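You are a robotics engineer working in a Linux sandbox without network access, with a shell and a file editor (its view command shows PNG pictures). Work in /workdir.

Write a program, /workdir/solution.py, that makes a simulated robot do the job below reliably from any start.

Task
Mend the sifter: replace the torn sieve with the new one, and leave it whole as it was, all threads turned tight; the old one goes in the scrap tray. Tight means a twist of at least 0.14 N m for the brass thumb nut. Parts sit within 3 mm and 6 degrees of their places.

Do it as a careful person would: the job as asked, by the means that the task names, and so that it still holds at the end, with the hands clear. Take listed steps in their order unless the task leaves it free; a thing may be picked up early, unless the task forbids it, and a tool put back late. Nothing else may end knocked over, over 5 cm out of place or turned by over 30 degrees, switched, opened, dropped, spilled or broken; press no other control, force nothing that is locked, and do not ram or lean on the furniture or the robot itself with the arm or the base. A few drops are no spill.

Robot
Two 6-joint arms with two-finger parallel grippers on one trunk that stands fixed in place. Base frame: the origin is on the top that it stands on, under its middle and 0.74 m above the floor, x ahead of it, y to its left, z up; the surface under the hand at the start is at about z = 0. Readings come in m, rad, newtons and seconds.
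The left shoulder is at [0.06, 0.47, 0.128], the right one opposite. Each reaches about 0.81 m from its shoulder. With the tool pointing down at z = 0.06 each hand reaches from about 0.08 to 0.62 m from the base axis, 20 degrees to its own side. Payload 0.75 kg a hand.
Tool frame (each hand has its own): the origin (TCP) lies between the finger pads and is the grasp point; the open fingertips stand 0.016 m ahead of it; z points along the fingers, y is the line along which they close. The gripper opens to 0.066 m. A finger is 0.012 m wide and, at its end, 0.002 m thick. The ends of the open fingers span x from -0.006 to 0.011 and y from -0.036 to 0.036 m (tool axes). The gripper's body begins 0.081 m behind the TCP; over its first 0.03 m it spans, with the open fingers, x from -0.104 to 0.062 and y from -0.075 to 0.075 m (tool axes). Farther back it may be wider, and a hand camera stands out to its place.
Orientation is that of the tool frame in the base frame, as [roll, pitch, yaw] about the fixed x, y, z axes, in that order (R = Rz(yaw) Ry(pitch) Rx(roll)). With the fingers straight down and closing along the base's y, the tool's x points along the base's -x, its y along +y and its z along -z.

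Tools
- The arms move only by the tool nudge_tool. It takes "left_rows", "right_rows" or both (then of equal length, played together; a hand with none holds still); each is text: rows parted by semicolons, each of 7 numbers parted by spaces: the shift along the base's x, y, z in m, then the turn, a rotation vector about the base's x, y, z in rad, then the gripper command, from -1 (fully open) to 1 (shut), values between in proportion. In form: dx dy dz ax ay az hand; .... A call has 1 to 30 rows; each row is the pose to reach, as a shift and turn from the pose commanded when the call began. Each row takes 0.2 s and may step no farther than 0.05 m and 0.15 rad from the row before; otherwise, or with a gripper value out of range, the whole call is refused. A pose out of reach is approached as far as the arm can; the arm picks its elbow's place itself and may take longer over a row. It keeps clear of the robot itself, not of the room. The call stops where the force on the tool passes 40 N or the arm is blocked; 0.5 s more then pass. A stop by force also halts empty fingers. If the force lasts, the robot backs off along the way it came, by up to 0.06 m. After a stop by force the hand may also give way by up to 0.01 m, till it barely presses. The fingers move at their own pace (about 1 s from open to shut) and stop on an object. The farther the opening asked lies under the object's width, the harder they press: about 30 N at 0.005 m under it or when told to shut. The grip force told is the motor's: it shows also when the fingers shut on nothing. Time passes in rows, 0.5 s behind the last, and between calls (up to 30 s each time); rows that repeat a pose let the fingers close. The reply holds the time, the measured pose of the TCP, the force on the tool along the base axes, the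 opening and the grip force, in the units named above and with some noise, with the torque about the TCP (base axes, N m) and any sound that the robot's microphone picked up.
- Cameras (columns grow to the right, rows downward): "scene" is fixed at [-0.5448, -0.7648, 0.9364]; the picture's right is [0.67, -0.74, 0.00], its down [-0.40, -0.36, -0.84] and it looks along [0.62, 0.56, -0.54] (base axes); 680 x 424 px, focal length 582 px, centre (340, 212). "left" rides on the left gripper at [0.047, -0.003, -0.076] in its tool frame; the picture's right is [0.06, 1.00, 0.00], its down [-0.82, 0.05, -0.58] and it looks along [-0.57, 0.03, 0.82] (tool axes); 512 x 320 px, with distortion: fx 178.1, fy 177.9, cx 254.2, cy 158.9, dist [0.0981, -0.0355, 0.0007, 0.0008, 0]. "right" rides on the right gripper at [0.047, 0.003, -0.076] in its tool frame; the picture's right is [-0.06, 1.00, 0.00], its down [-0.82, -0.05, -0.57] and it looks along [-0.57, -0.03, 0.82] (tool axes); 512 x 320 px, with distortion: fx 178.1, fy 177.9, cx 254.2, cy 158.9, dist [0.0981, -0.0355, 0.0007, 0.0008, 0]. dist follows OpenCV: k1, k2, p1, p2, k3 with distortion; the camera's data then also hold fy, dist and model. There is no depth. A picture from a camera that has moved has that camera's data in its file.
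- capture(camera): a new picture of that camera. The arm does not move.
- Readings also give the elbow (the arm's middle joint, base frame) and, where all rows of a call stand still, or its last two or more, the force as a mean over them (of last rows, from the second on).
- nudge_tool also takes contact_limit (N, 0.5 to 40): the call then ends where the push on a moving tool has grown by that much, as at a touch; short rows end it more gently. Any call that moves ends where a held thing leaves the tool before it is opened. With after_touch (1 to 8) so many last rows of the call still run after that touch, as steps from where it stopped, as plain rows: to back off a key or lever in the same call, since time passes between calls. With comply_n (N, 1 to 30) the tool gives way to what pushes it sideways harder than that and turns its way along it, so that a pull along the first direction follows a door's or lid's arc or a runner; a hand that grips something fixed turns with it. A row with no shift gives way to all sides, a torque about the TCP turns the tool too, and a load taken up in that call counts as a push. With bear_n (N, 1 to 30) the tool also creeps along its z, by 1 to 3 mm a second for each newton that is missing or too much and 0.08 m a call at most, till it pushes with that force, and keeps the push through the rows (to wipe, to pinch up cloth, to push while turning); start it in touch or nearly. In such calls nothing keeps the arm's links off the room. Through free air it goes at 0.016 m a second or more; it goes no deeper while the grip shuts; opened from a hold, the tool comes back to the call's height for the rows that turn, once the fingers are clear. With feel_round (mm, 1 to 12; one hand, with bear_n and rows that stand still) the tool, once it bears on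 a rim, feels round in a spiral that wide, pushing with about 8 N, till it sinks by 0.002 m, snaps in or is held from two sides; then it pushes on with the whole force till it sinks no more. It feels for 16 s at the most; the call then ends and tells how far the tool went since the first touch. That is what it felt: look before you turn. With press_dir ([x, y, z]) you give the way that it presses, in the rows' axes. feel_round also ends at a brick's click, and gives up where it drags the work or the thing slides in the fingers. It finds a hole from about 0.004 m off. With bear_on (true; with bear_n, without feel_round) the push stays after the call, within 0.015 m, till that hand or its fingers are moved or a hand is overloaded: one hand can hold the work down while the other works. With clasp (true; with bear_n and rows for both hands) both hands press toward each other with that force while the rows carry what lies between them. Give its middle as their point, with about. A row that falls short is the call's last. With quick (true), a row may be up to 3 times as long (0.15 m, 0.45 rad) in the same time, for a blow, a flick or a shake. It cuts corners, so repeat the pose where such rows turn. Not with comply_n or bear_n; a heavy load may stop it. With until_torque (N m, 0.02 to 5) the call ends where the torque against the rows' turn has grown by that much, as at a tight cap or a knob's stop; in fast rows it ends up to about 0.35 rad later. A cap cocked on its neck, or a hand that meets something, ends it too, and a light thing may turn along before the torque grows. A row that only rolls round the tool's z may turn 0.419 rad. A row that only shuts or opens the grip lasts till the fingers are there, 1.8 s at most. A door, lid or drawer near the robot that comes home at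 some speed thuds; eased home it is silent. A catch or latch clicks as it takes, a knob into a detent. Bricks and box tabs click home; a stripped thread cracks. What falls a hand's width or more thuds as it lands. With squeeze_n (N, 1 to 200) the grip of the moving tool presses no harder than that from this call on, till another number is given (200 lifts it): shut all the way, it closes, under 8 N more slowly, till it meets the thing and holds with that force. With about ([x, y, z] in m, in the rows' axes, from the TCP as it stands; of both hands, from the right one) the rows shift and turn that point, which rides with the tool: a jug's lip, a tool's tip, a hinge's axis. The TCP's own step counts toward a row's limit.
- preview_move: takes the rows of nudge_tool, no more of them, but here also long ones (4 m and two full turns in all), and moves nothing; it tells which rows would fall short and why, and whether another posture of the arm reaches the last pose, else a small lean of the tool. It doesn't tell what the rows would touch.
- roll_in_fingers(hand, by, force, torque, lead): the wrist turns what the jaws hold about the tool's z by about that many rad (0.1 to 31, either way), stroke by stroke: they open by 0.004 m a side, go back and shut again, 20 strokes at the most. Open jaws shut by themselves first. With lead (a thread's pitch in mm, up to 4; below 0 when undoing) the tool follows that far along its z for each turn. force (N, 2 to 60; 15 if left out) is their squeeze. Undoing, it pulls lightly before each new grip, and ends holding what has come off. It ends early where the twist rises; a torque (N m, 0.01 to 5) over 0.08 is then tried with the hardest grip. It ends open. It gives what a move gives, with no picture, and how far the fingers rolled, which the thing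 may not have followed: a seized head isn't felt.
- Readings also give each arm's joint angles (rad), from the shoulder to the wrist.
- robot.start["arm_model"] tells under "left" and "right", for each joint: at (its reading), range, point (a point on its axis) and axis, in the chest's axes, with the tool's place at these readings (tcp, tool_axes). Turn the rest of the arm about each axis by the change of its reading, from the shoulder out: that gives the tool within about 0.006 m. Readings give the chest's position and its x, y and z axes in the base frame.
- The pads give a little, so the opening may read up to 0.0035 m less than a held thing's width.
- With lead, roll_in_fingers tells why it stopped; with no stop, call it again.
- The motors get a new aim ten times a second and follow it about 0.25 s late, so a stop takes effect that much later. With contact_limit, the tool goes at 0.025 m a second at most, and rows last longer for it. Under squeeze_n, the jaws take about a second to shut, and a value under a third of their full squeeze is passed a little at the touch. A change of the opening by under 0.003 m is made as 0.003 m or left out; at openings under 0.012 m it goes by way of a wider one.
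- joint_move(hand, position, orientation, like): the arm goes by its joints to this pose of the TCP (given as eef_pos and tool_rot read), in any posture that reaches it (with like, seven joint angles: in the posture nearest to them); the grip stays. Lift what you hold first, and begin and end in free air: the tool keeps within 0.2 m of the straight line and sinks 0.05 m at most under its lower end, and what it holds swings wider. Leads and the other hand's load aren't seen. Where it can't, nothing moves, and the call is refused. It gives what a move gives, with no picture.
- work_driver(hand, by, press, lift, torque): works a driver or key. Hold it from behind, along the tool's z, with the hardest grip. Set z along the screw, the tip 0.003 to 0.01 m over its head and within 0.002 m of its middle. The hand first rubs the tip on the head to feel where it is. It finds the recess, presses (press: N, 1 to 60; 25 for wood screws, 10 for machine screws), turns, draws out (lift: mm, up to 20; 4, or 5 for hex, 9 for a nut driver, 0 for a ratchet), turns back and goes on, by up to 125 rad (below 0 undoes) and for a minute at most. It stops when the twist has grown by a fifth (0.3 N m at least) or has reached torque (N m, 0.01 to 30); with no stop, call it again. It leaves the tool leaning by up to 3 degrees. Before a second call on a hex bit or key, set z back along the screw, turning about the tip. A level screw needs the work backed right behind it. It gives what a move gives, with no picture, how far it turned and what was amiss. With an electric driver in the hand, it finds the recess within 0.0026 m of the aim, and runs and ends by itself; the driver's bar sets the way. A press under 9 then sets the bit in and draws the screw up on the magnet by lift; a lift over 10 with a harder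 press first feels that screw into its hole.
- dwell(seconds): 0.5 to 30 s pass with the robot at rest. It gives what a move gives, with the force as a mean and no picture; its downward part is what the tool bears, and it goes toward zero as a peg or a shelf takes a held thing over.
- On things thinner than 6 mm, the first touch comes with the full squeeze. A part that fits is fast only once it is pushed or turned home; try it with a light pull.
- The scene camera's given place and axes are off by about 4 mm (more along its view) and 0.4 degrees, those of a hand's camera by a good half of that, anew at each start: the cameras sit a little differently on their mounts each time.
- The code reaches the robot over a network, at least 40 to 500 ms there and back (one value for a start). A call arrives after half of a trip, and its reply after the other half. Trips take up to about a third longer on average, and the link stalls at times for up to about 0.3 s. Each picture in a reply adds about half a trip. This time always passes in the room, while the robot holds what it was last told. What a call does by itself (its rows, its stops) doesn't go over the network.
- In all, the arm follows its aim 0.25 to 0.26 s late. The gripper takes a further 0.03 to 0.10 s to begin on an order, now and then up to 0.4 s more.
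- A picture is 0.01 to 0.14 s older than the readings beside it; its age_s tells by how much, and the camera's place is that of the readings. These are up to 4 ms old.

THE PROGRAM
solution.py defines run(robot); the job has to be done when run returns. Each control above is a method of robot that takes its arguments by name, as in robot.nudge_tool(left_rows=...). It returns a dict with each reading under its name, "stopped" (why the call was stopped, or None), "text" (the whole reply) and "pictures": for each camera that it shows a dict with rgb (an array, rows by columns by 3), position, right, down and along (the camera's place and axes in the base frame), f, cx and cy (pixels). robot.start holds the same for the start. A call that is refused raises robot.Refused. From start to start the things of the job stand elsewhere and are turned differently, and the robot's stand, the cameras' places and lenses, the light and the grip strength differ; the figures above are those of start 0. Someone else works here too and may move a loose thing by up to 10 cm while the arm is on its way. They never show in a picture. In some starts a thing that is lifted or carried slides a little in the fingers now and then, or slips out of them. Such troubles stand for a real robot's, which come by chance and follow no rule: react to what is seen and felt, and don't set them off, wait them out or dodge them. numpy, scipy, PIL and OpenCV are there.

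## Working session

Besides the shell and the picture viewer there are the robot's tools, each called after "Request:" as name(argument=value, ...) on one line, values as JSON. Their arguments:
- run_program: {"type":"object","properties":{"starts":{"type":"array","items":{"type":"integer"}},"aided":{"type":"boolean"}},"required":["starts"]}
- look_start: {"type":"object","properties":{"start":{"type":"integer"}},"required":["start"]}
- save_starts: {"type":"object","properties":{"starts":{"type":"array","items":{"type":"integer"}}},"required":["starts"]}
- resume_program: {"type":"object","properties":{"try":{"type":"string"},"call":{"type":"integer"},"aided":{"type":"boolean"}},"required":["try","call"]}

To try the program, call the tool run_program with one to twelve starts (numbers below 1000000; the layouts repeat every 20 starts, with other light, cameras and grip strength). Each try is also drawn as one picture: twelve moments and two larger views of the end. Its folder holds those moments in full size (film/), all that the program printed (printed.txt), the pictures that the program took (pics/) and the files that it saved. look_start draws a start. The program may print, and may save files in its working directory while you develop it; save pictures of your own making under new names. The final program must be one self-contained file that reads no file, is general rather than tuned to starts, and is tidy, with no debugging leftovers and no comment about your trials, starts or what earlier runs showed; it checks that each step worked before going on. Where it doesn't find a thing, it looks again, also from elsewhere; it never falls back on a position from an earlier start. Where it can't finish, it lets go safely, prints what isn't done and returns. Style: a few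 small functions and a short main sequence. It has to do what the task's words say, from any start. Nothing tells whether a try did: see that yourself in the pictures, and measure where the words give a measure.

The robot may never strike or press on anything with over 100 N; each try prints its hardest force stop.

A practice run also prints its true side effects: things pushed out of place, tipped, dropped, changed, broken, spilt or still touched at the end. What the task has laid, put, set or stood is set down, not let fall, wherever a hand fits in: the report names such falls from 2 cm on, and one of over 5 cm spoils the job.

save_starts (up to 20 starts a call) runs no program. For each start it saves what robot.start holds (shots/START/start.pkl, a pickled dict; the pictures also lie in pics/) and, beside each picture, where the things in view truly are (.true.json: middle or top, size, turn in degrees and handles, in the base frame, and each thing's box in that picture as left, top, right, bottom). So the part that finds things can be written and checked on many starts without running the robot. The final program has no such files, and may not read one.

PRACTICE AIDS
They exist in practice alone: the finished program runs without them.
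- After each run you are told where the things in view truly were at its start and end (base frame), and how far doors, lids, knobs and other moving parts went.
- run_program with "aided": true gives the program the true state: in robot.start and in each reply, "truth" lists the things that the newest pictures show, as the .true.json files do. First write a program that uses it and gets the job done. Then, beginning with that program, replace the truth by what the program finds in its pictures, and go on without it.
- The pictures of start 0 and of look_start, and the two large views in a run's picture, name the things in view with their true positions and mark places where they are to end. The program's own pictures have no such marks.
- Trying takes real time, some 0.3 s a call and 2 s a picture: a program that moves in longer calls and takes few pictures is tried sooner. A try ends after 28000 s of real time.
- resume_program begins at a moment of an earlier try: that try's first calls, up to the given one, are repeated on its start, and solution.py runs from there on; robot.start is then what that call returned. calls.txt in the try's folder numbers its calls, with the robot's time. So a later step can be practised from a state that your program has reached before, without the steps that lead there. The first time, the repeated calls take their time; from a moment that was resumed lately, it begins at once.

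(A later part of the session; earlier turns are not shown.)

Request:
run_program(starts=[112,113,114,115,116,117,118,119,120,121,122,123])

```text
start 112: the program ran to its end; ended at 812 s after 575 calls; force stops 0; side effects: none; picture: runs/042_start112/film.png
truly, at the start (base frame, m): new sieve middle [0.346, 0.169, 0.02], turned -83.0 degrees; yellow sweeper middle [0.315, -0.008, 0.104], turned -90.0 degrees; brass thumb nut middle [0.315, -0.01, 0.132], turned -90.0 degrees; torn sieve middle [0.315, -0.01, 0.084], turned -90.0 degrees; scrap tray top [0.32, -0.23, 0.004], turned -90.0 degrees; sifter stand middle [0.315, -0.01, 0.068], turned -90.0 degrees; scrap tray middle [0.32, -0.23, 0.015], turned -90.0 degrees; filling nozzle middle [0.261, 0.354, 0.025], turned -65.0 degrees; leaflet middle [0.572, -0.131, 0.133], turned -80.0 degrees; black push cap middle [0.375, 0.365, 0.011], turned -90.0 degrees; pump barrel middle [0.255, 0.45, 0.043], turned -90.0 degrees; white piston middle [0.375, 0.45, 0.059], turned -90.0 degrees
truly, at the end (base frame, m): new sieve middle [0.318, -0.009, 0.084], turned -80.0 degrees; yellow sweeper middle [0.318, -0.007, 0.104], turned -91.0 degrees; brass thumb nut middle [0.317, -0.009, 0.132], turned 92.0 degrees; torn sieve middle [0.321, -0.228, 0.024], turned -92.0 degrees; scrap tray top [0.32, -0.23, 0.004], turned -90.0 degrees; filling nozzle middle [0.261, 0.354, 0.025], turned -65.0 degrees; pump barrel middle [0.255, 0.45, 0.043], turned -90.0 degrees; scrap tray middle [0.32, -0.23, 0.015], turned -90.0 degrees; black push cap middle [0.375, 0.365, 0.011], turned -90.0 degrees; white piston middle [0.375, 0.45, 0.059], turned -90.0 degrees; sifter stand middle [0.317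, -0.009, 0.068], turned -89.0 degrees

start 113: the program ran to its end; ended at 753 s after 464 calls; force stops 0; side effects: none; picture: runs/042_start113/film.png
truly, at the start (base frame, m): new sieve middle [0.305, 0.153, 0.02], turned -80.0 degrees; yellow sweeper middle [0.315, -0.058, 0.104], turned -90.0 degrees; brass thumb nut middle [0.315, -0.06, 0.132], turned -90.0 degrees; torn sieve middle [0.315, -0.06, 0.084], turned -90.0 degrees; scrap tray top [0.32, -0.28, 0.004], turned -90.0 degrees; sifter stand middle [0.315, -0.06, 0.068], turned -90.0 degrees; scrap tray middle [0.32, -0.28, 0.015], turned -90.0 degrees; leaflet middle [0.553, -0.077, 0.133], turned -92.0 degrees; filling nozzle middle [0.261, 0.304, 0.025], turned -65.0 degrees; black push cap middle [0.375, 0.315, 0.011], turned -90.0 degrees; pump barrel middle [0.255, 0.4, 0.043], turned -90.0 degrees; white piston middle [0.375, 0.4, 0.059], turned -90.0 degrees
truly, at the end (base frame, m): new sieve middle [0.315, -0.06, 0.084], turned -65.0 degrees; yellow sweeper middle [0.315, -0.059, 0.104], turned -90.0 degrees; brass thumb nut middle [0.315, -0.06, 0.132], turned 25.0 degrees; torn sieve middle [0.319, -0.279, 0.024], turned -91.0 degrees; scrap tray top [0.32, -0.28, 0.004], turned -90.0 degrees; filling nozzle middle [0.261, 0.304, 0.025], turned -65.0 degrees; pump barrel middle [0.255, 0.4, 0.043], turned -90.0 degrees; scrap tray middle [0.32, -0.28, 0.015], turned -90.0 degrees; black push cap middle [0.375, 0.315, 0.011], turned -90.0 degrees; sifter stand middle [0.315, -0.06, 0.068], turned -90.0 degrees; filler base middle [0.345, 0.59, 0.035], turned -90.0 degrees

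start 114: the program ran to its end; ended at 679 s after 471 calls; force stops 0; side effects: none; picture: runs/042_start114/film.png
truly, at the start (base frame, m): new sieve middle [0.363, 0.126, 0.02], turned 179.0 degrees; yellow sweeper middle [0.315, -0.058, 0.104], turned -90.0 degrees; brass thumb nut middle [0.315, -0.06, 0.132], turned -90.0 degrees; torn sieve middle [0.315, -0.06, 0.084], turned -90.0 degrees; scrap tray top [0.32, -0.28, 0.004], turned -90.0 degrees; white piston middle [0.375, 0.4, 0.059], turned -90.0 degrees; scrap tray middle [0.32, -0.28, 0.015], turned -90.0 degrees; filler base middle [0.345, 0.59, 0.035], turned -90.0 degrees; leaflet middle [0.604, 0.59, 0.133], turned -90.0 degrees; black push cap middle [0.375, 0.315, 0.011], turned -90.0 degrees; filling nozzle middle [0.261, 0.304, 0.025], turned -65.0 degrees; sifter stand middle [0.315, -0.06, 0.068], turned -90.0 degrees; cream hopper middle [0.365, 0.8, 0.06], turned -90.0 degrees; leaflet middle [0.598, -0.002, 0.133], turned -93.0 degrees
truly, at the end (base frame, m): new sieve middle [0.315, -0.059, 0.084], turned 178.0 degrees; yellow sweeper middle [0.315, -0.058, 0.104], turned -91.0 degrees; brass thumb nut middle [0.315, -0.06, 0.132], turned 92.0 degrees; torn sieve middle [0.319, -0.274, 0.024], turned -90.0 degrees; scrap tray top [0.32, -0.28, 0.004], turned -90.0 degrees; filling nozzle middle [0.261, 0.304, 0.025], turned -65.0 degrees; scrap tray middle [0.32, -0.28, 0.015], turned -90.0 degrees; white piston middle [0.375, 0.4, 0.059], turned -90.0 degrees; black push cap middle [0.375, 0.315, 0.011], turned -90.0 degrees; sifter stand middle [0.315, -0.06, 0.068], turned -90.0 degrees

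start 115: the program ran to its end; ended at 766 s after 444 calls; force stops 0; side effects: none; picture: runs/042_start115/film.png
truly, at the start (base frame, m): new sieve middle [0.213, 0.149, 0.02], turned -39.0 degrees; yellow sweeper middle [0.265, -0.058, 0.104], turned -90.0 degrees; brass thumb nut middle [0.265, -0.06, 0.132], turned -90.0 degrees; torn sieve middle [0.265, -0.06, 0.084], turned -90.0 degrees; scrap tray top [0.27, -0.28, 0.004], turned -90.0 degrees; sifter stand middle [0.265, -0.06, 0.068], turned -90.0 degrees; scrap tray middle [0.27, -0.28, 0.015], turned -90.0 degrees; leaflet middle [0.536, -0.179, 0.133], turned -82.0 degrees; filling nozzle middle [0.211, 0.304, 0.025], turned -65.0 degrees; black push cap middle [0.325, 0.315, 0.011], turned -90.0 degrees; white piston middle [0.325, 0.4, 0.059], turned -90.0 degrees; pump barrel middle [0.205, 0.4, 0.043], turned -90.0 degrees
truly, at the end (base frame, m): new sieve middle [0.265, -0.061, 0.084], turned -21.0 degrees; yellow sweeper middle [0.265, -0.058, 0.104], turned -91.0 degrees; brass thumb nut middle [0.265, -0.06, 0.132], turned 26.0 degrees; torn sieve middle [0.267, -0.275, 0.024], turned -91.0 degrees; scrap tray top [0.27, -0.28, 0.004], turned -90.0 degrees; filling nozzle middle [0.211, 0.304, 0.025], turned -65.0 degrees; pump barrel middle [0.205, 0.4, 0.043], turned -90.0 degrees; white piston middle [0.325, 0.4, 0.059], turned -90.0 degrees; black push cap middle [0.325, 0.315, 0.011], turned -90.0 degrees; scrap tray middle [0.27, -0.28, 0.015], turned -90.0 degrees; sifter stand middle [0.265, -0.06, 0.068], turned -90.0 degrees; filler base middle [0.295, 0.59, 0.035], turned -90.0 degrees; valve holder middle [0.18, 0.59, 0.009], turned -90.0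 degrees; leaflet middle [0.536, -0.179, 0.133], turned -82.0 degrees

start 116: the program ran to its end; ended at 729 s after 484 calls; force stops 0; side effects: none; picture: runs/042_start116/film.png
truly, at the start (base frame, m): new sieve middle [0.334, 0.214, 0.02], turned 14.0 degrees; yellow sweeper middle [0.315, -0.008, 0.104], turned -90.0 degrees; brass thumb nut middle [0.315, -0.01, 0.132], turned -90.0 degrees; torn sieve middle [0.315, -0.01, 0.084], turned -90.0 degrees; scrap tray top [0.32, -0.23, 0.004], turned -90.0 degrees; sifter stand middle [0.315, -0.01, 0.068], turned -90.0 degrees; scrap tray middle [0.32, -0.23, 0.015], turned -90.0 degrees; filling nozzle middle [0.261, 0.354, 0.025], turned -65.0 degrees; leaflet middle [0.594, -0.03, 0.133], turned -96.0 degrees; black push cap middle [0.375, 0.365, 0.011], turned -90.0 degrees; pump barrel middle [0.255, 0.45, 0.043], turned -90.0 degrees; white piston middle [0.375, 0.45, 0.059], turned -90.0 degrees
truly, at the end (base frame, m): new sieve middle [0.315, -0.01, 0.084], turned 22.0 degrees; yellow sweeper middle [0.315, -0.009, 0.104], turned -90.0 degrees; brass thumb nut middle [0.315, -0.01, 0.132], turned 11.0 degrees; torn sieve middle [0.322, -0.23, 0.024], turned -87.0 degrees; scrap tray top [0.32, -0.23, 0.004], turned -90.0 degrees; filling nozzle middle [0.261, 0.354, 0.025], turned -65.0 degrees; pump barrel middle [0.255, 0.45, 0.043], turned -90.0 degrees; scrap tray middle [0.32, -0.23, 0.015], turned -90.0 degrees; black push cap middle [0.375, 0.365, 0.011], turned -90.0 degrees; white piston middle [0.375, 0.45, 0.059], turned -90.0 degrees; sifter stand middle [0.315, -0.01, 0.068], turned -90.0 degrees

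start 117: the program ran to its end; ended at 876 s after 509 calls; force stops 0; side effects: none; picture: runs/042_start117/film.png
truly, at the start (base frame, m): new sieve middle [0.261, 0.25, 0.02], turned -60.0 degrees; yellow sweeper middle [0.265, 0.042, 0.104], turned -90.0 degrees; brass thumb nut middle [0.265, 0.04, 0.132], turned -90.0 degrees; torn sieve middle [0.265, 0.04, 0.084], turned -90.0 degrees; scrap tray top [0.27, -0.18, 0.004], turned -90.0 degrees; sifter stand middle [0.265, 0.04, 0.068], turned -90.0 degrees; leaflet middle [0.524, 0.145, 0.133], turned -84.0 degrees; scrap tray middle [0.27, -0.18, 0.015], turned -90.0 degrees; filling nozzle middle [0.211, 0.404, 0.025], turned -65.0 degrees; black push cap middle [0.325, 0.415, 0.011], turned -90.0 degrees; white piston middle [0.325, 0.5, 0.059], turned -90.0 degrees; pump barrel middle [0.205, 0.5, 0.043], turned -90.0 degrees
truly, at the end (base frame, m): new sieve middle [0.265, 0.041, 0.084], turned -74.0 degrees; yellow sweeper middle [0.266, 0.042, 0.104], turned -92.0 degrees; brass thumb nut middle [0.265, 0.04, 0.132], turned 1.0 degrees; torn sieve middle [0.276, -0.172, 0.024], turned -91.0 degrees; scrap tray top [0.269, -0.18, 0.004], turned -90.0 degrees; filling nozzle middle [0.211, 0.404, 0.025], turned -65.0 degrees; scrap tray middle [0.269, -0.18, 0.015], turned -90.0 degrees; pump barrel middle [0.205, 0.5, 0.043], turned -90.0 degrees; black push cap middle [0.325, 0.415, 0.011], turned -90.0 degrees; white piston middle [0.325, 0.5, 0.059], turned -90.0 degrees; sifter stand middle [0.265, 0.04, 0.068], turned -90.0 degrees; leaflet middle [0.524, 0.145, 0.133], turned -84.0 degrees

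start 118: the program ran to its end; ended at 709 s after 461 calls; force stops 0; side effects: none; picture: runs/042_start118/film.png
truly, at the start (base frame, m): new sieve middle [0.336, 0.184, 0.02], turned -160.0 degrees; yellow sweeper middle [0.315, -0.008, 0.104], turned -90.0 degrees; brass thumb nut middle [0.315, -0.01, 0.132], turned -90.0 degrees; torn sieve middle [0.315, -0.01, 0.084], turned -90.0 degrees; scrap tray top [0.32, -0.23, 0.004], turned -90.0 degrees; sifter stand middle [0.315, -0.01, 0.068], turned -90.0 degrees; scrap tray middle [0.32, -0.23, 0.015], turned -90.0 degrees; leaflet middle [0.564, 0.04, 0.133], turned -88.0 degrees; filling nozzle middle [0.261, 0.354, 0.025], turned -65.0 degrees; black push cap middle [0.375, 0.365, 0.011], turned -90.0 degrees
truly, at the end (base frame, m): new sieve middle [0.315, -0.01, 0.084], turned -154.0 degrees; yellow sweeper middle [0.315, -0.008, 0.104], turned -89.0 degrees; brass thumb nut middle [0.315, -0.01, 0.132], turned -55.0 degrees; torn sieve middle [0.32, -0.229, 0.024], turned -89.0 degrees; scrap tray top [0.32, -0.23, 0.004], turned -90.0 degrees; filling nozzle middle [0.261, 0.354, 0.025], turned -65.0 degrees; pump barrel middle [0.255, 0.45, 0.043], turned -90.0 degrees; scrap tray middle [0.32, -0.23, 0.015], turned -90.0 degrees; black push cap middle [0.375, 0.365, 0.011], turned -90.0 degrees; white piston middle [0.375, 0.45, 0.059], turned -90.0 degrees; sifter stand middle [0.315, -0.01, 0.068], turned -90.0 degrees

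start 119: the program ran to its end; ended at 710 s after 473 calls; force stops 0; side effects: none; picture: runs/042_start119/film.png
truly, at the start (base frame, m): new sieve middle [0.316, 0.192, 0.02], turned -12.0 degrees; yellow sweeper middle [0.265, -0.008, 0.104], turned -90.0 degrees; brass thumb nut middle [0.265, -0.01, 0.132], turned -90.0 degrees; torn sieve middle [0.265, -0.01, 0.084], turned -90.0 degrees; scrap tray top [0.27, -0.23, 0.004], turned -90.0 degrees; sifter stand middle [0.265, -0.01, 0.068], turned -90.0 degrees; scrap tray middle [0.27, -0.23, 0.015], turned -90.0 degrees; leaflet middle [0.546, -0.107, 0.133], turned -82.0 degrees; filling nozzle middle [0.211, 0.354, 0.025], turned -65.0 degrees; black push cap middle [0.325, 0.365, 0.011], turned -90.0 degrees; white piston middle [0.325, 0.45, 0.059], turned -90.0 degrees; pump barrel middle [0.205, 0.45, 0.043], turned -90.0 degrees
truly, at the end (base frame, m): new sieve middle [0.265, -0.009, 0.084], turned -17.0 degrees; yellow sweeper middle [0.265, -0.009, 0.104], turned -90.0 degrees; brass thumb nut middle [0.265, -0.01, 0.132], turned 29.0 degrees; torn sieve middle [0.266, -0.224, 0.024], turned -91.0 degrees; scrap tray top [0.27, -0.23, 0.004], turned -90.0 degrees; filling nozzle middle [0.211, 0.354, 0.025], turned -65.0 degrees; pump barrel middle [0.205, 0.45, 0.043], turned -90.0 degrees; scrap tray middle [0.27, -0.23, 0.015], turned -90.0 degrees; black push cap middle [0.325, 0.365, 0.011], turned -90.0 degrees; white piston middle [0.325, 0.45, 0.059], turned -90.0 degrees; sifter stand middle [0.265, -0.01, 0.068], turned -90.0 degrees; leaflet middle [0.546, -0.107, 0.133], turned -82.0 degrees

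start 120: the program ran to its end; ended at 664 s after 472 calls; force stops 0; side effects: none; picture: runs/042_start120/film.png
truly, at the start (base frame, m): new sieve middle [0.241, 0.305, 0.02], turned 139.0 degrees; yellow sweeper middle [0.315, 0.092, 0.104], turned -90.0 degrees; brass thumb nut middle [0.315, 0.09, 0.132], turned -90.0 degrees; torn sieve middle [0.315, 0.09, 0.084], turned -90.0 degrees; scrap tray top [0.32, -0.13, 0.004], turned -90.0 degrees; filling nozzle middle [0.261, 0.454, 0.025], turned -65.0 degrees; sifter stand middle [0.315, 0.09, 0.068], turned -90.0 degrees; black push cap middle [0.375, 0.465, 0.011], turned -90.0 degrees; leaflet middle [0.533, 0.085, 0.133], turned -90.0 degrees; pump barrel middle [0.255, 0.55, 0.043], turned -90.0 degrees; white piston middle [0.375, 0.55, 0.059], turned -90.0 degrees; gift box left inner wall middle [0.195, -0.761, 0.001], turned to 0.0 degrees (shut 90.0, open 0.0)
truly, at the end (base frame, m): new sieve middle [0.315, 0.091, 0.084], turned 139.0 degrees; yellow sweeper middle [0.315, 0.092, 0.104], turned -92.0 degrees; brass thumb nut middle [0.315, 0.09, 0.132], turned 9.0 degrees; torn sieve middle [0.326, -0.128, 0.024], turned -93.0 degrees; scrap tray top [0.319, -0.13, 0.004], turned -90.0 degrees; filling nozzle middle [0.261, 0.454, 0.025], turned -65.0 degrees; scrap tray middle [0.319, -0.13, 0.015], turned -90.0 degrees; sifter stand middle [0.315, 0.09, 0.068], turned -90.0 degrees; pump barrel middle [0.255, 0.55, 0.043], turned -90.0 degrees; black push cap middle [0.375, 0.465, 0.011], turned -90.0 degrees; white piston middle [0.375, 0.55, 0.059], turned -90.0 degrees
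truly, parts that move: gift box left inner wall turns from 90 (shut) to 0 (open) degrees: 0 at the start, 0 to 0 on the way, 0 at the end

start 121: the program ran to its end; ended at 714 s after 479 calls; force stops 0; side effects: none; picture: runs/042_start121/film.png
truly, at the start (base frame, m): new sieve middle [0.295, 0.126, 0.02], turned -94.0 degrees; yellow sweeper middle [0.265, -0.058, 0.104], turned -90.0 degrees; brass thumb nut middle [0.265, -0.06, 0.132], turned -90.0 degrees; torn sieve middle [0.265, -0.06, 0.084], turned -90.0 degrees; scrap tray top [0.27, -0.28, 0.004], turned -90.0 degrees; white piston middle [0.325, 0.4, 0.059], turned -90.0 degrees; pump barrel middle [0.205, 0.4, 0.043], turned -90.0 degrees; sifter stand middle [0.265, -0.06, 0.068], turned -90.0 degrees; filler base middle [0.295, 0.59, 0.035], turned -90.0 degrees; scrap tray middle [0.27, -0.28, 0.015], turned -90.0 degrees; filling nozzle middle [0.211, 0.304, 0.025], turned -65.0 degrees; black push cap middle [0.325, 0.315, 0.011], turned -90.0 degrees; valve holder middle [0.18, 0.59, 0.009], turned -90.0 degrees; leaflet middle [0.554, 0.59, 0.133], turned -90.0 degrees; leaflet middle [0.529, 0.029, 0.133], turned -76.0 degrees; cream hopper middle [0.315, 0.8, 0.06], turned -90.0 degrees
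truly, at the end (base frame, m): new sieve middle [0.266, -0.06, 0.084], turned -114.0 degrees; yellow sweeper middle [0.265, -0.058, 0.104], turned -91.0 degrees; brass thumb nut middle [0.265, -0.06, 0.132], turned 18.0 degrees; torn sieve middle [0.272, -0.272, 0.024], turned -87.0 degrees; scrap tray top [0.27, -0.281, 0.004], turned -90.0 degrees; filling nozzle middle [0.211, 0.304, 0.025], turned -65.0 degrees; pump barrel middle [0.205, 0.4, 0.043], turned -90.0 degrees; scrap tray middle [0.27, -0.281, 0.015], turned -90.0 degrees; white piston middle [0.325, 0.4, 0.059], turned -90.0 degrees; black push cap middle [0.325, 0.315, 0.011], turned -90.0 degrees; sifter stand middle [0.265, -0.06, 0.068], turned -90.0 degrees; filler base middle [0.295, 0.59, 0.035], turned -90.0 degrees

start 122: the program ran to its end; ended at 814 s after 476 calls; force stops 0; side effects: none; picture: runs/042_start122/film.png
truly, at the start (base frame, m): new sieve middle [0.265, 0.253, 0.02], turned 15.0 degrees; yellow sweeper middle [0.315, 0.042, 0.104], turned -90.0 degrees; brass thumb nut middle [0.315, 0.04, 0.132], turned -90.0 degrees; torn sieve middle [0.315, 0.04, 0.084], turned -90.0 degrees; scrap tray top [0.32, -0.18, 0.004], turned -90.0 degrees; sifter stand middle [0.315, 0.04, 0.068], turned -90.0 degrees; scrap tray middle [0.32, -0.18, 0.015], turned -90.0 degrees; filling nozzle middle [0.261, 0.404, 0.025], turned -65.0 degrees; black push cap middle [0.375, 0.415, 0.011], turned -90.0 degrees; leaflet middle [0.608, -0.05, 0.133], turned -90.0 degrees; pump barrel middle [0.255, 0.5, 0.043], turned -90.0 degrees; white piston middle [0.375, 0.5, 0.059], turned -90.0 degrees
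truly, at the end (base frame, m): new sieve middle [0.315, 0.04, 0.084], turned 15.0 degrees; yellow sweeper middle [0.315, 0.042, 0.104], turned -90.0 degrees; brass thumb nut middle [0.315, 0.04, 0.132], turned 20.0 degrees; torn sieve middle [0.329, -0.183, 0.024], turned -88.0 degrees; scrap tray top [0.32, -0.18, 0.004], turned -90.0 degrees; filling nozzle middle [0.261, 0.404, 0.025], turned -65.0 degrees; scrap tray middle [0.32, -0.18, 0.015], turned -90.0 degrees; pump barrel middle [0.255, 0.5, 0.043], turned -90.0 degrees; black push cap middle [0.375, 0.415, 0.011], turned -90.0 degrees; white piston middle [0.375, 0.5, 0.059], turned -90.0 degrees; sifter stand middle [0.315, 0.04, 0.068], turned -90.0 degrees

start 123: the program ran to its end; ended at 660 s after 470 calls; force stops 0; side effects: none; picture: runs/042_start123/film.png
truly, at the start (base frame, m): new sieve middle [0.408, 0.204, 0.02], turned -111.0 degrees; yellow sweeper middle [0.315, -0.008, 0.104], turned -90.0 degrees; brass thumb nut middle [0.315, -0.01, 0.132], turned -90.0 degrees; torn sieve middle [0.315, -0.01, 0.084], turned -90.0 degrees; scrap tray top [0.32, -0.23, 0.004], turned -90.0 degrees; sifter stand middle [0.315, -0.01, 0.068], turned -90.0 degrees; scrap tray middle [0.32, -0.23, 0.015], turned -90.0 degrees; filling nozzle middle [0.261, 0.354, 0.025], turned -65.0 degrees; leaflet middle [0.595, -0.142, 0.133], turned -96.0 degrees; black push cap middle [0.375, 0.365, 0.011], turned -90.0 degrees; pump barrel middle [0.255, 0.45, 0.043], turned -90.0 degrees
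truly, at the end (base frame, m): new sieve middle [0.315, -0.01, 0.084], turned -111.0 degrees; yellow sweeper middle [0.315, -0.009, 0.104], turned -92.0 degrees; brass thumb nut middle [0.315, -0.01, 0.132], turned 6.0 degrees; torn sieve middle [0.321, -0.231, 0.024], turned -92.0 degrees; scrap tray top [0.32, -0.23, 0.004], turned -90.0 degrees; filling nozzle middle [0.261, 0.354, 0.025], turned -65.0 degrees; pump barrel middle [0.255, 0.45, 0.043], turned -90.0 degrees; scrap tray middle [0.32, -0.23, 0.015], turned -90.0 degrees; black push cap middle [0.375, 0.365, 0.011], turned -90.0 degrees; white piston middle [0.375, 0.45, 0.059], turned -90.0 degrees; sifter stand middle [0.315, -0.01, 0.068], turned -90.0 degrees
```

```bash
cd /workdir; cmp solution.py final_042.py && echo same; for s in $(seq 112 123); do echo "$s: printed=[$(cat runs/042_start$s/printed.txt)] captures=$(grep -c capture runs/042_start$s/calls.txt) previews=$(grep -c preview runs/042_start$s/calls.txt)"; done; ls runs/042_start112 runs/042_start112/film; cat thumbs.py
```

```text
same
112: printed=[] captures=126 previews=2
113: printed=[] captures=121 previews=2
114: printed=[] captures=115 previews=2
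115: printed=[] captures=113 previews=2
116: printed=[] captures=116 previews=2
117: printed=[] captures=122 previews=2
118: printed=[] captures=117 previews=2
119: printed=[] captures=122 previews=2
120: printed=[] captures=117 previews=2
121: printed=[] captures=126 previews=2
122: printed=[] captures=117 previews=5
123: printed=[] captures=113 previews=2
runs/042_start112:
calls.txt
film
film.png
pics
printed.txt
solution.py

runs/042_start112/film:
00_0s.png
01_51s.png
02_74s.png
03_110s.png
04_141s.png
05_199s.png
06_251s.png
07_348s.png
08_430s.png
09_592s.png
10_693s.png
11_812s.png
import sys,glob,cv2,numpy as np
def sheet(run,cols=16):
    ims=[]
    for f in sorted(glob.glob(f'/workdir/runs/{run}/pics/*.png')):
        n=f.split('/')[-1]
        if n.startswith('000'): continue
        im=cv2.resize(cv2.imread(f)[20:260,126:386],(100,92),interpolation=cv2.INTER_AREA)
        cv2.putText(im,n[:5],(1,10),0,0.35,(0,255,0),1); ims.append(im)
    ims+= [np.zeros_like(ims[0])]*(-len(ims)%cols)
    return np.vstack([np.hstack(ims[i:i+cols]) for i in range(0,len(ims),cols)])
cv2.imwrite(f'/workdir/tmp/{sys.argv[1]}.png',np.vstack([np.pad(sheet(r),((0,8),(0,0),(0,0)),constant_values=255) for r in sys.argv[2:]]))
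```

View /workdir/runs/042_start112/film.png

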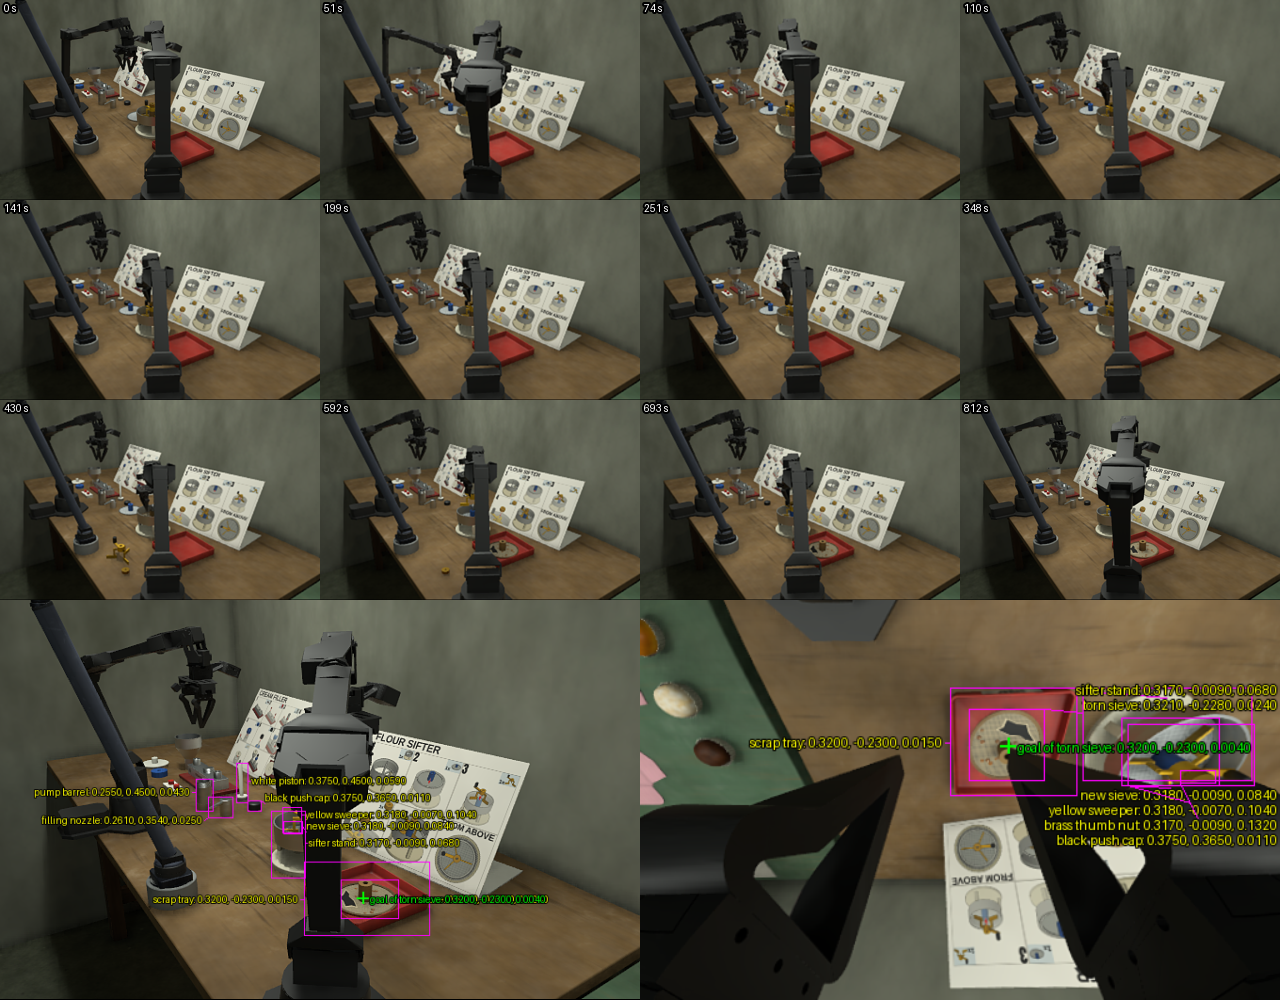

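```bash
cd /workdir && python3 thumbs.py a 042_start112 042_start117 && python3 thumbs.py b 042_start113 042_start121 && python3 thumbs.py c 042_start119 042_start122
```

```text
(no output)
```

View /workdir/tmp/a.png

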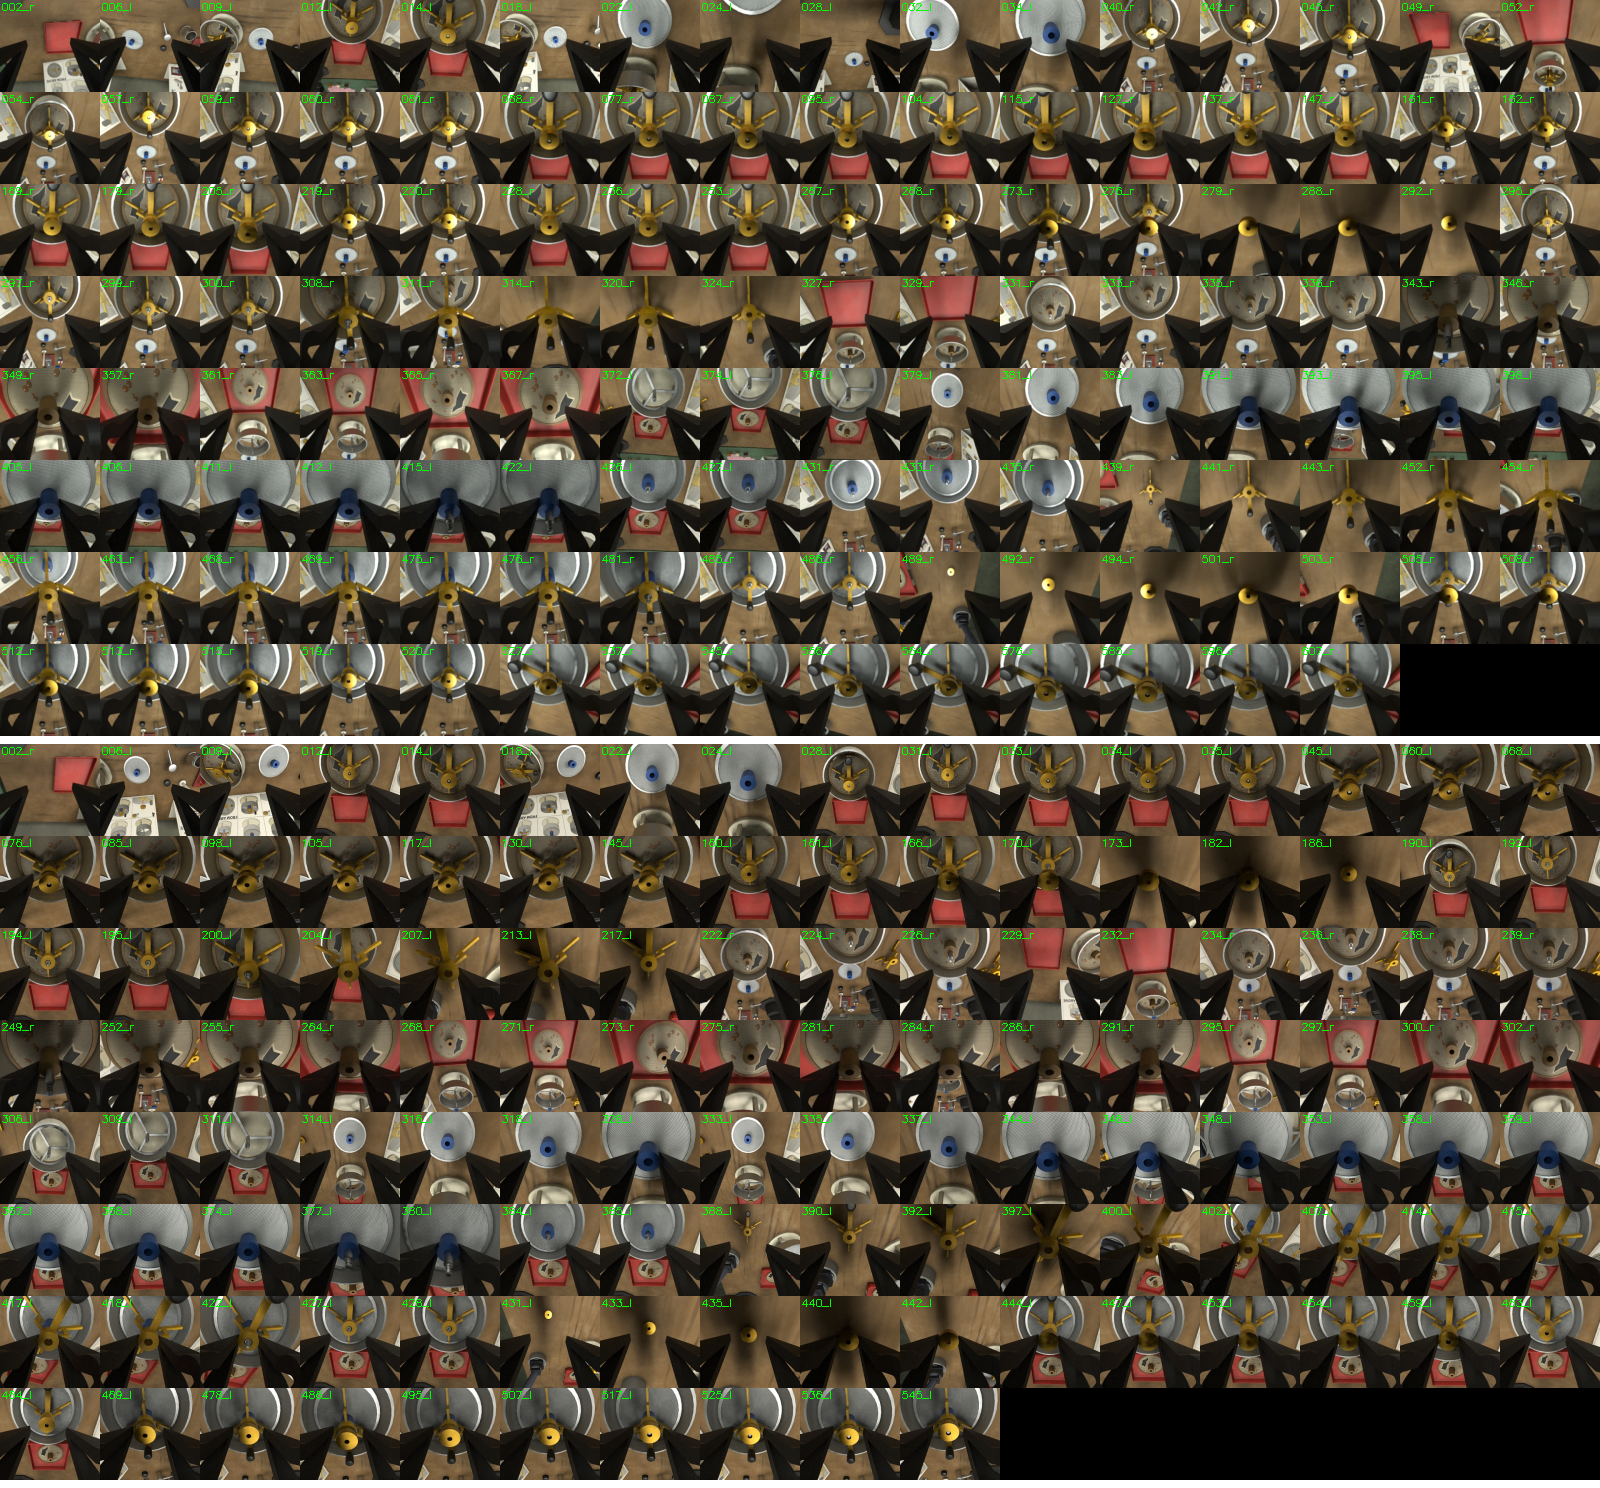

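View /workdir/tmp/b.png

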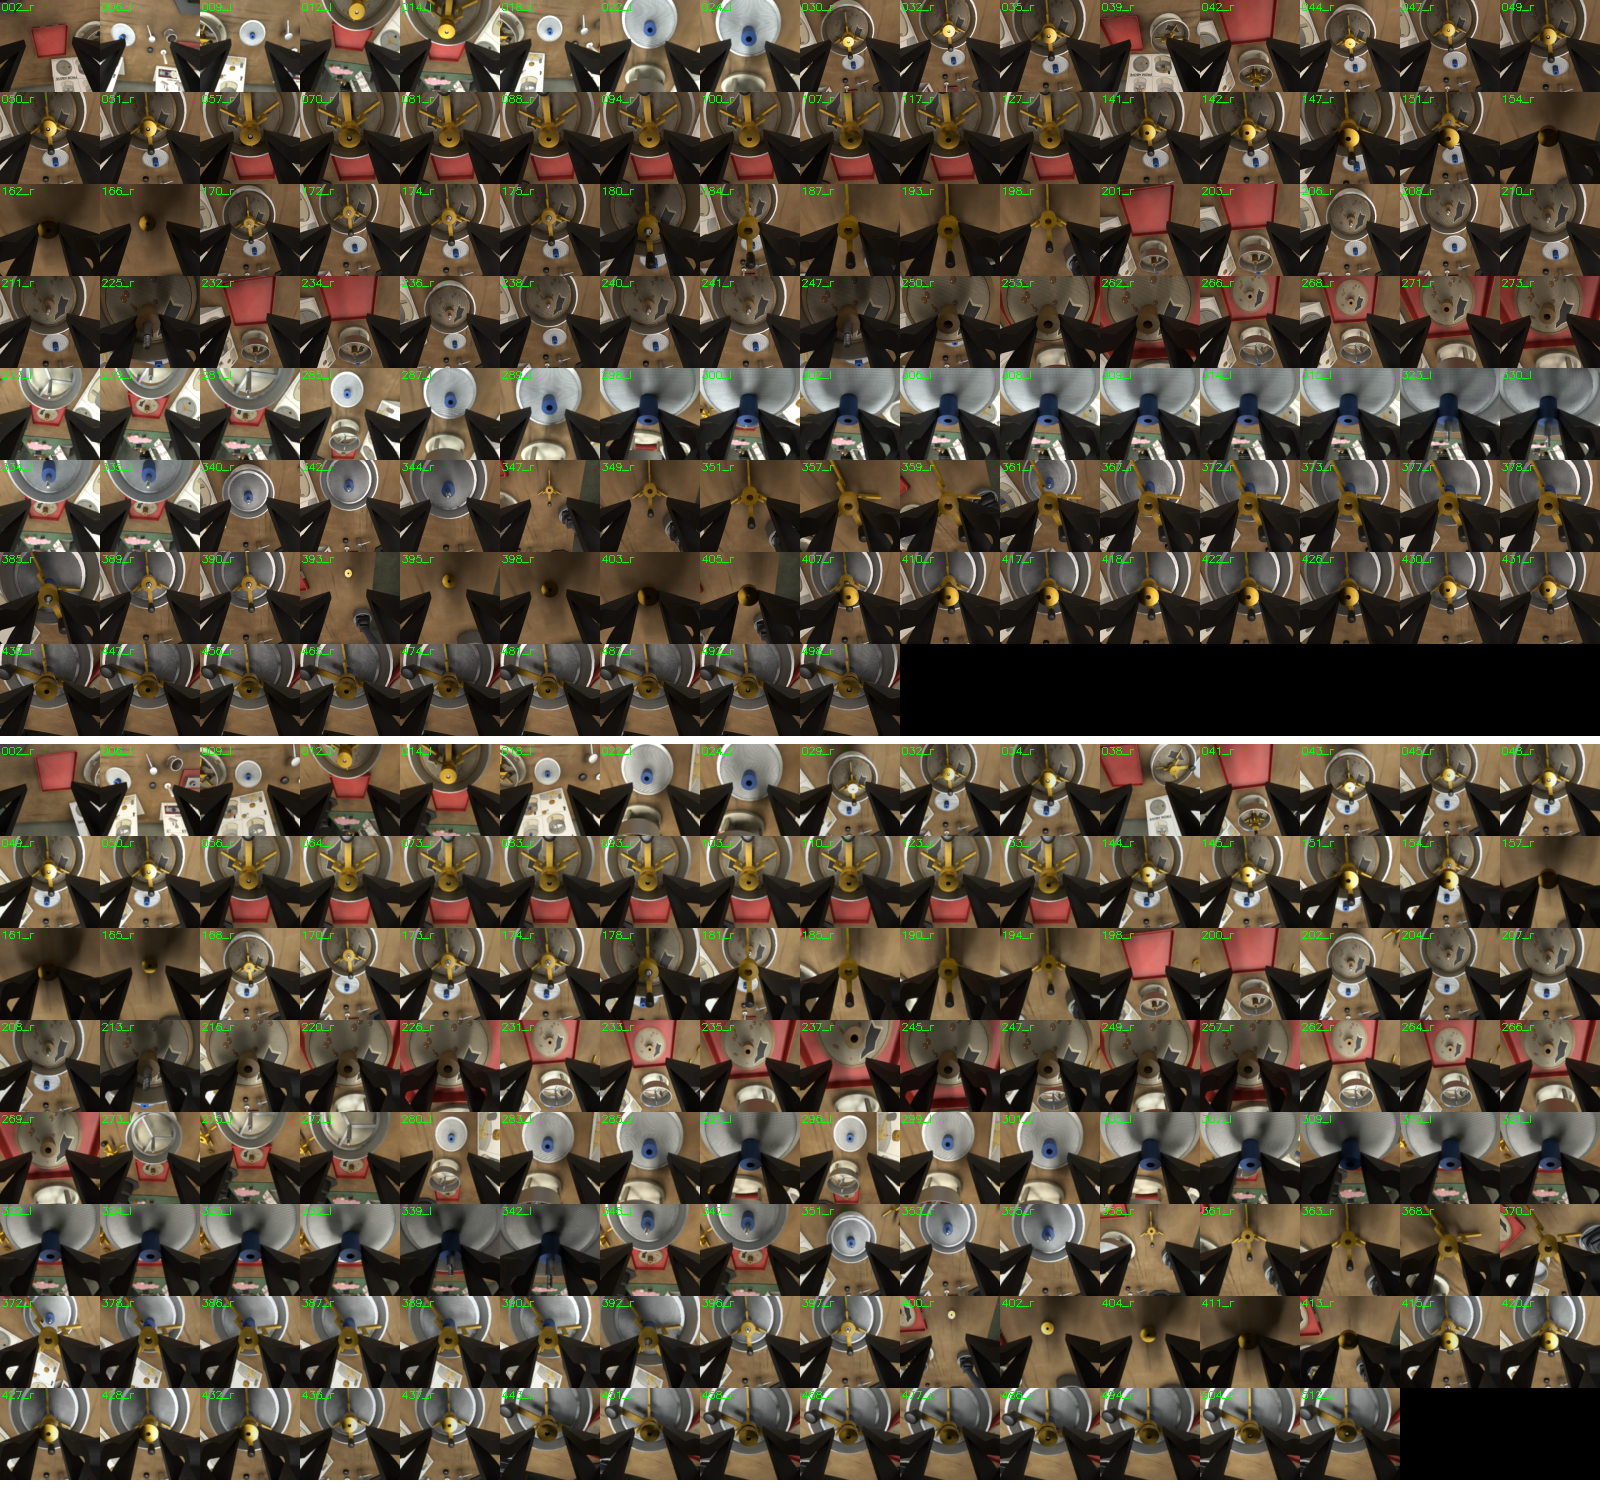

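View /workdir/tmp/c.png

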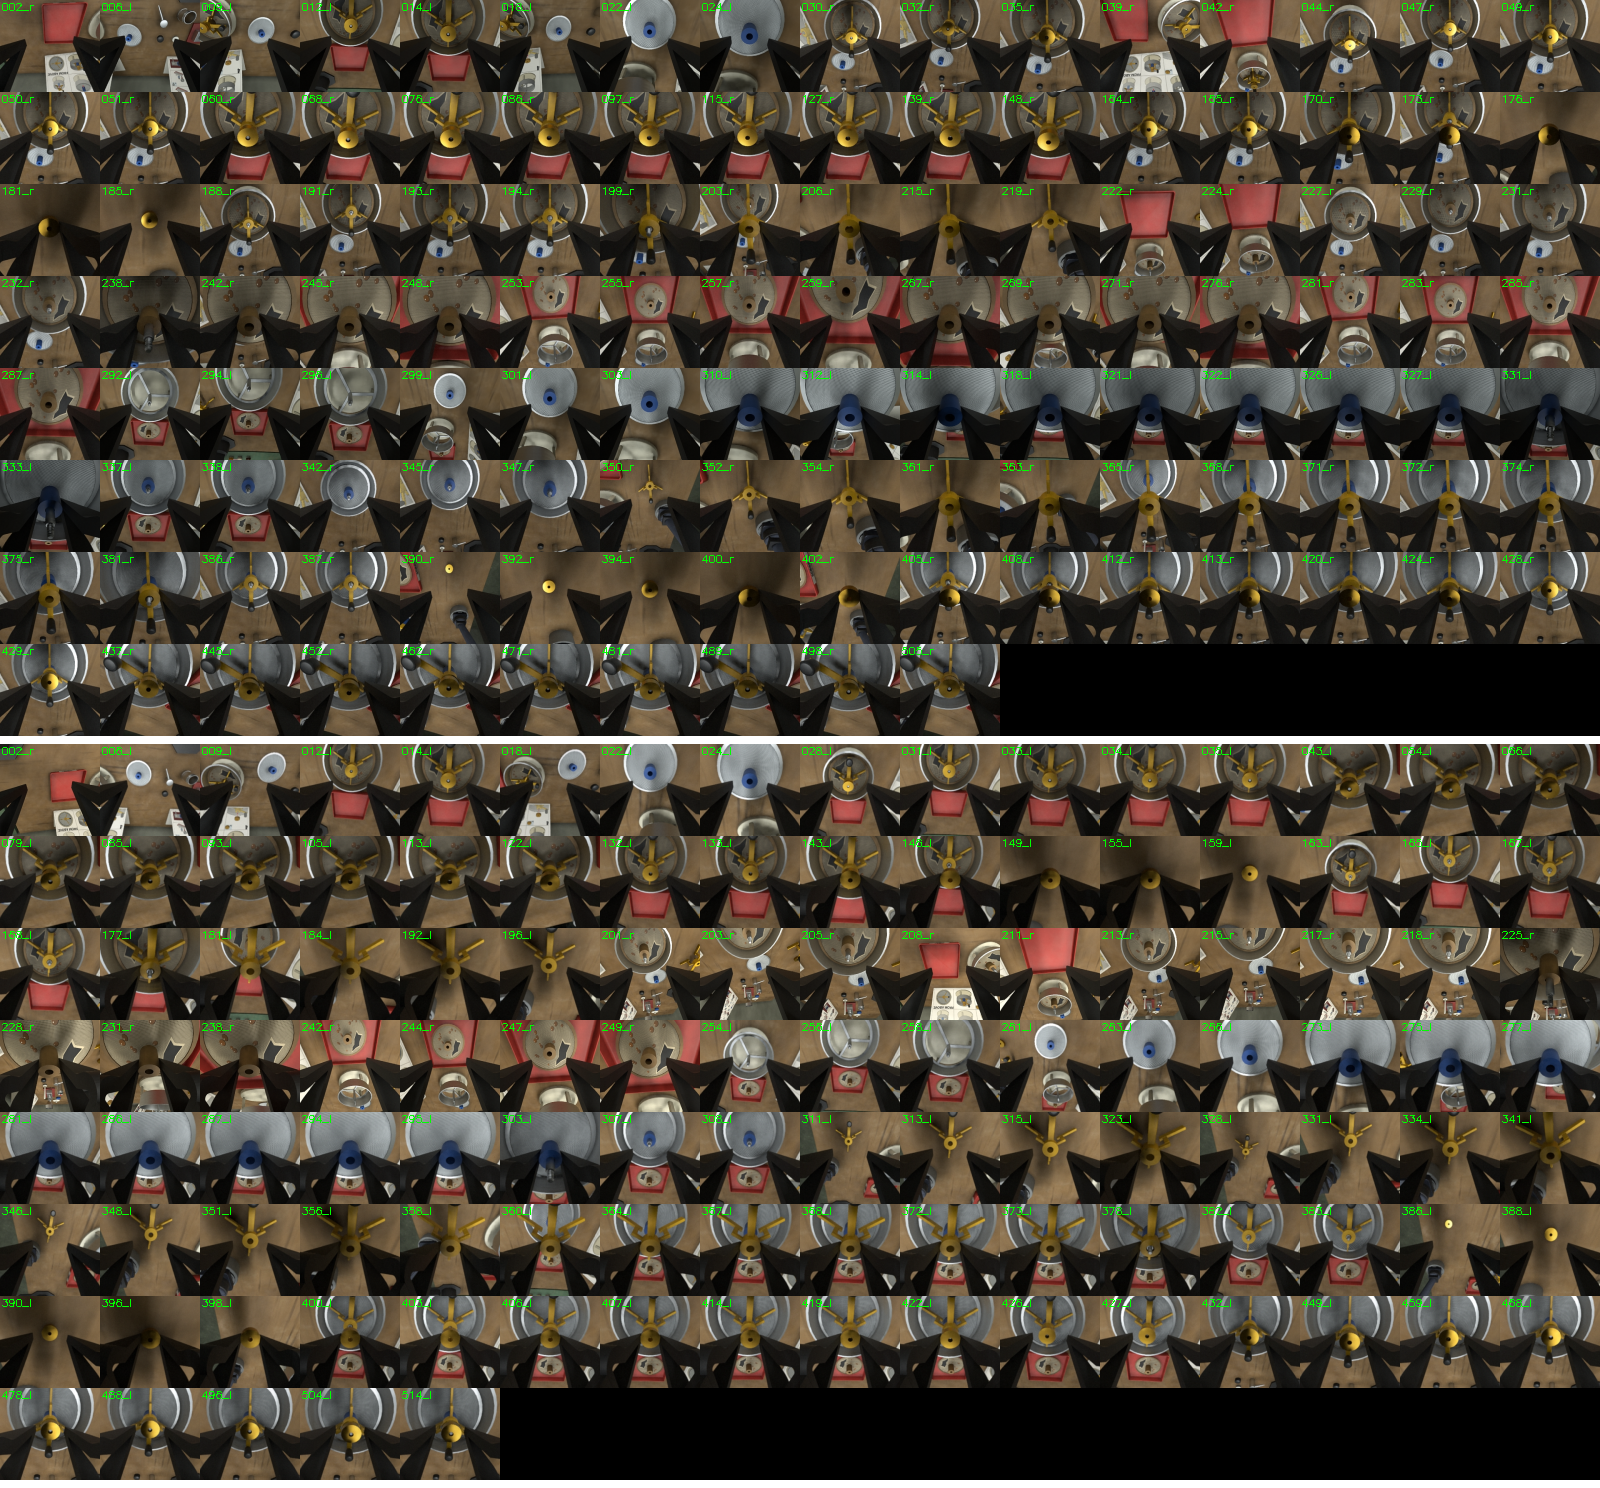

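```bash
cd /workdir && python3 thumbs.py a 042_start114 042_start115 && python3 thumbs.py b 042_start116 042_start118 && python3 thumbs.py c 042_start120 042_start123
```

```text
(no output)
```

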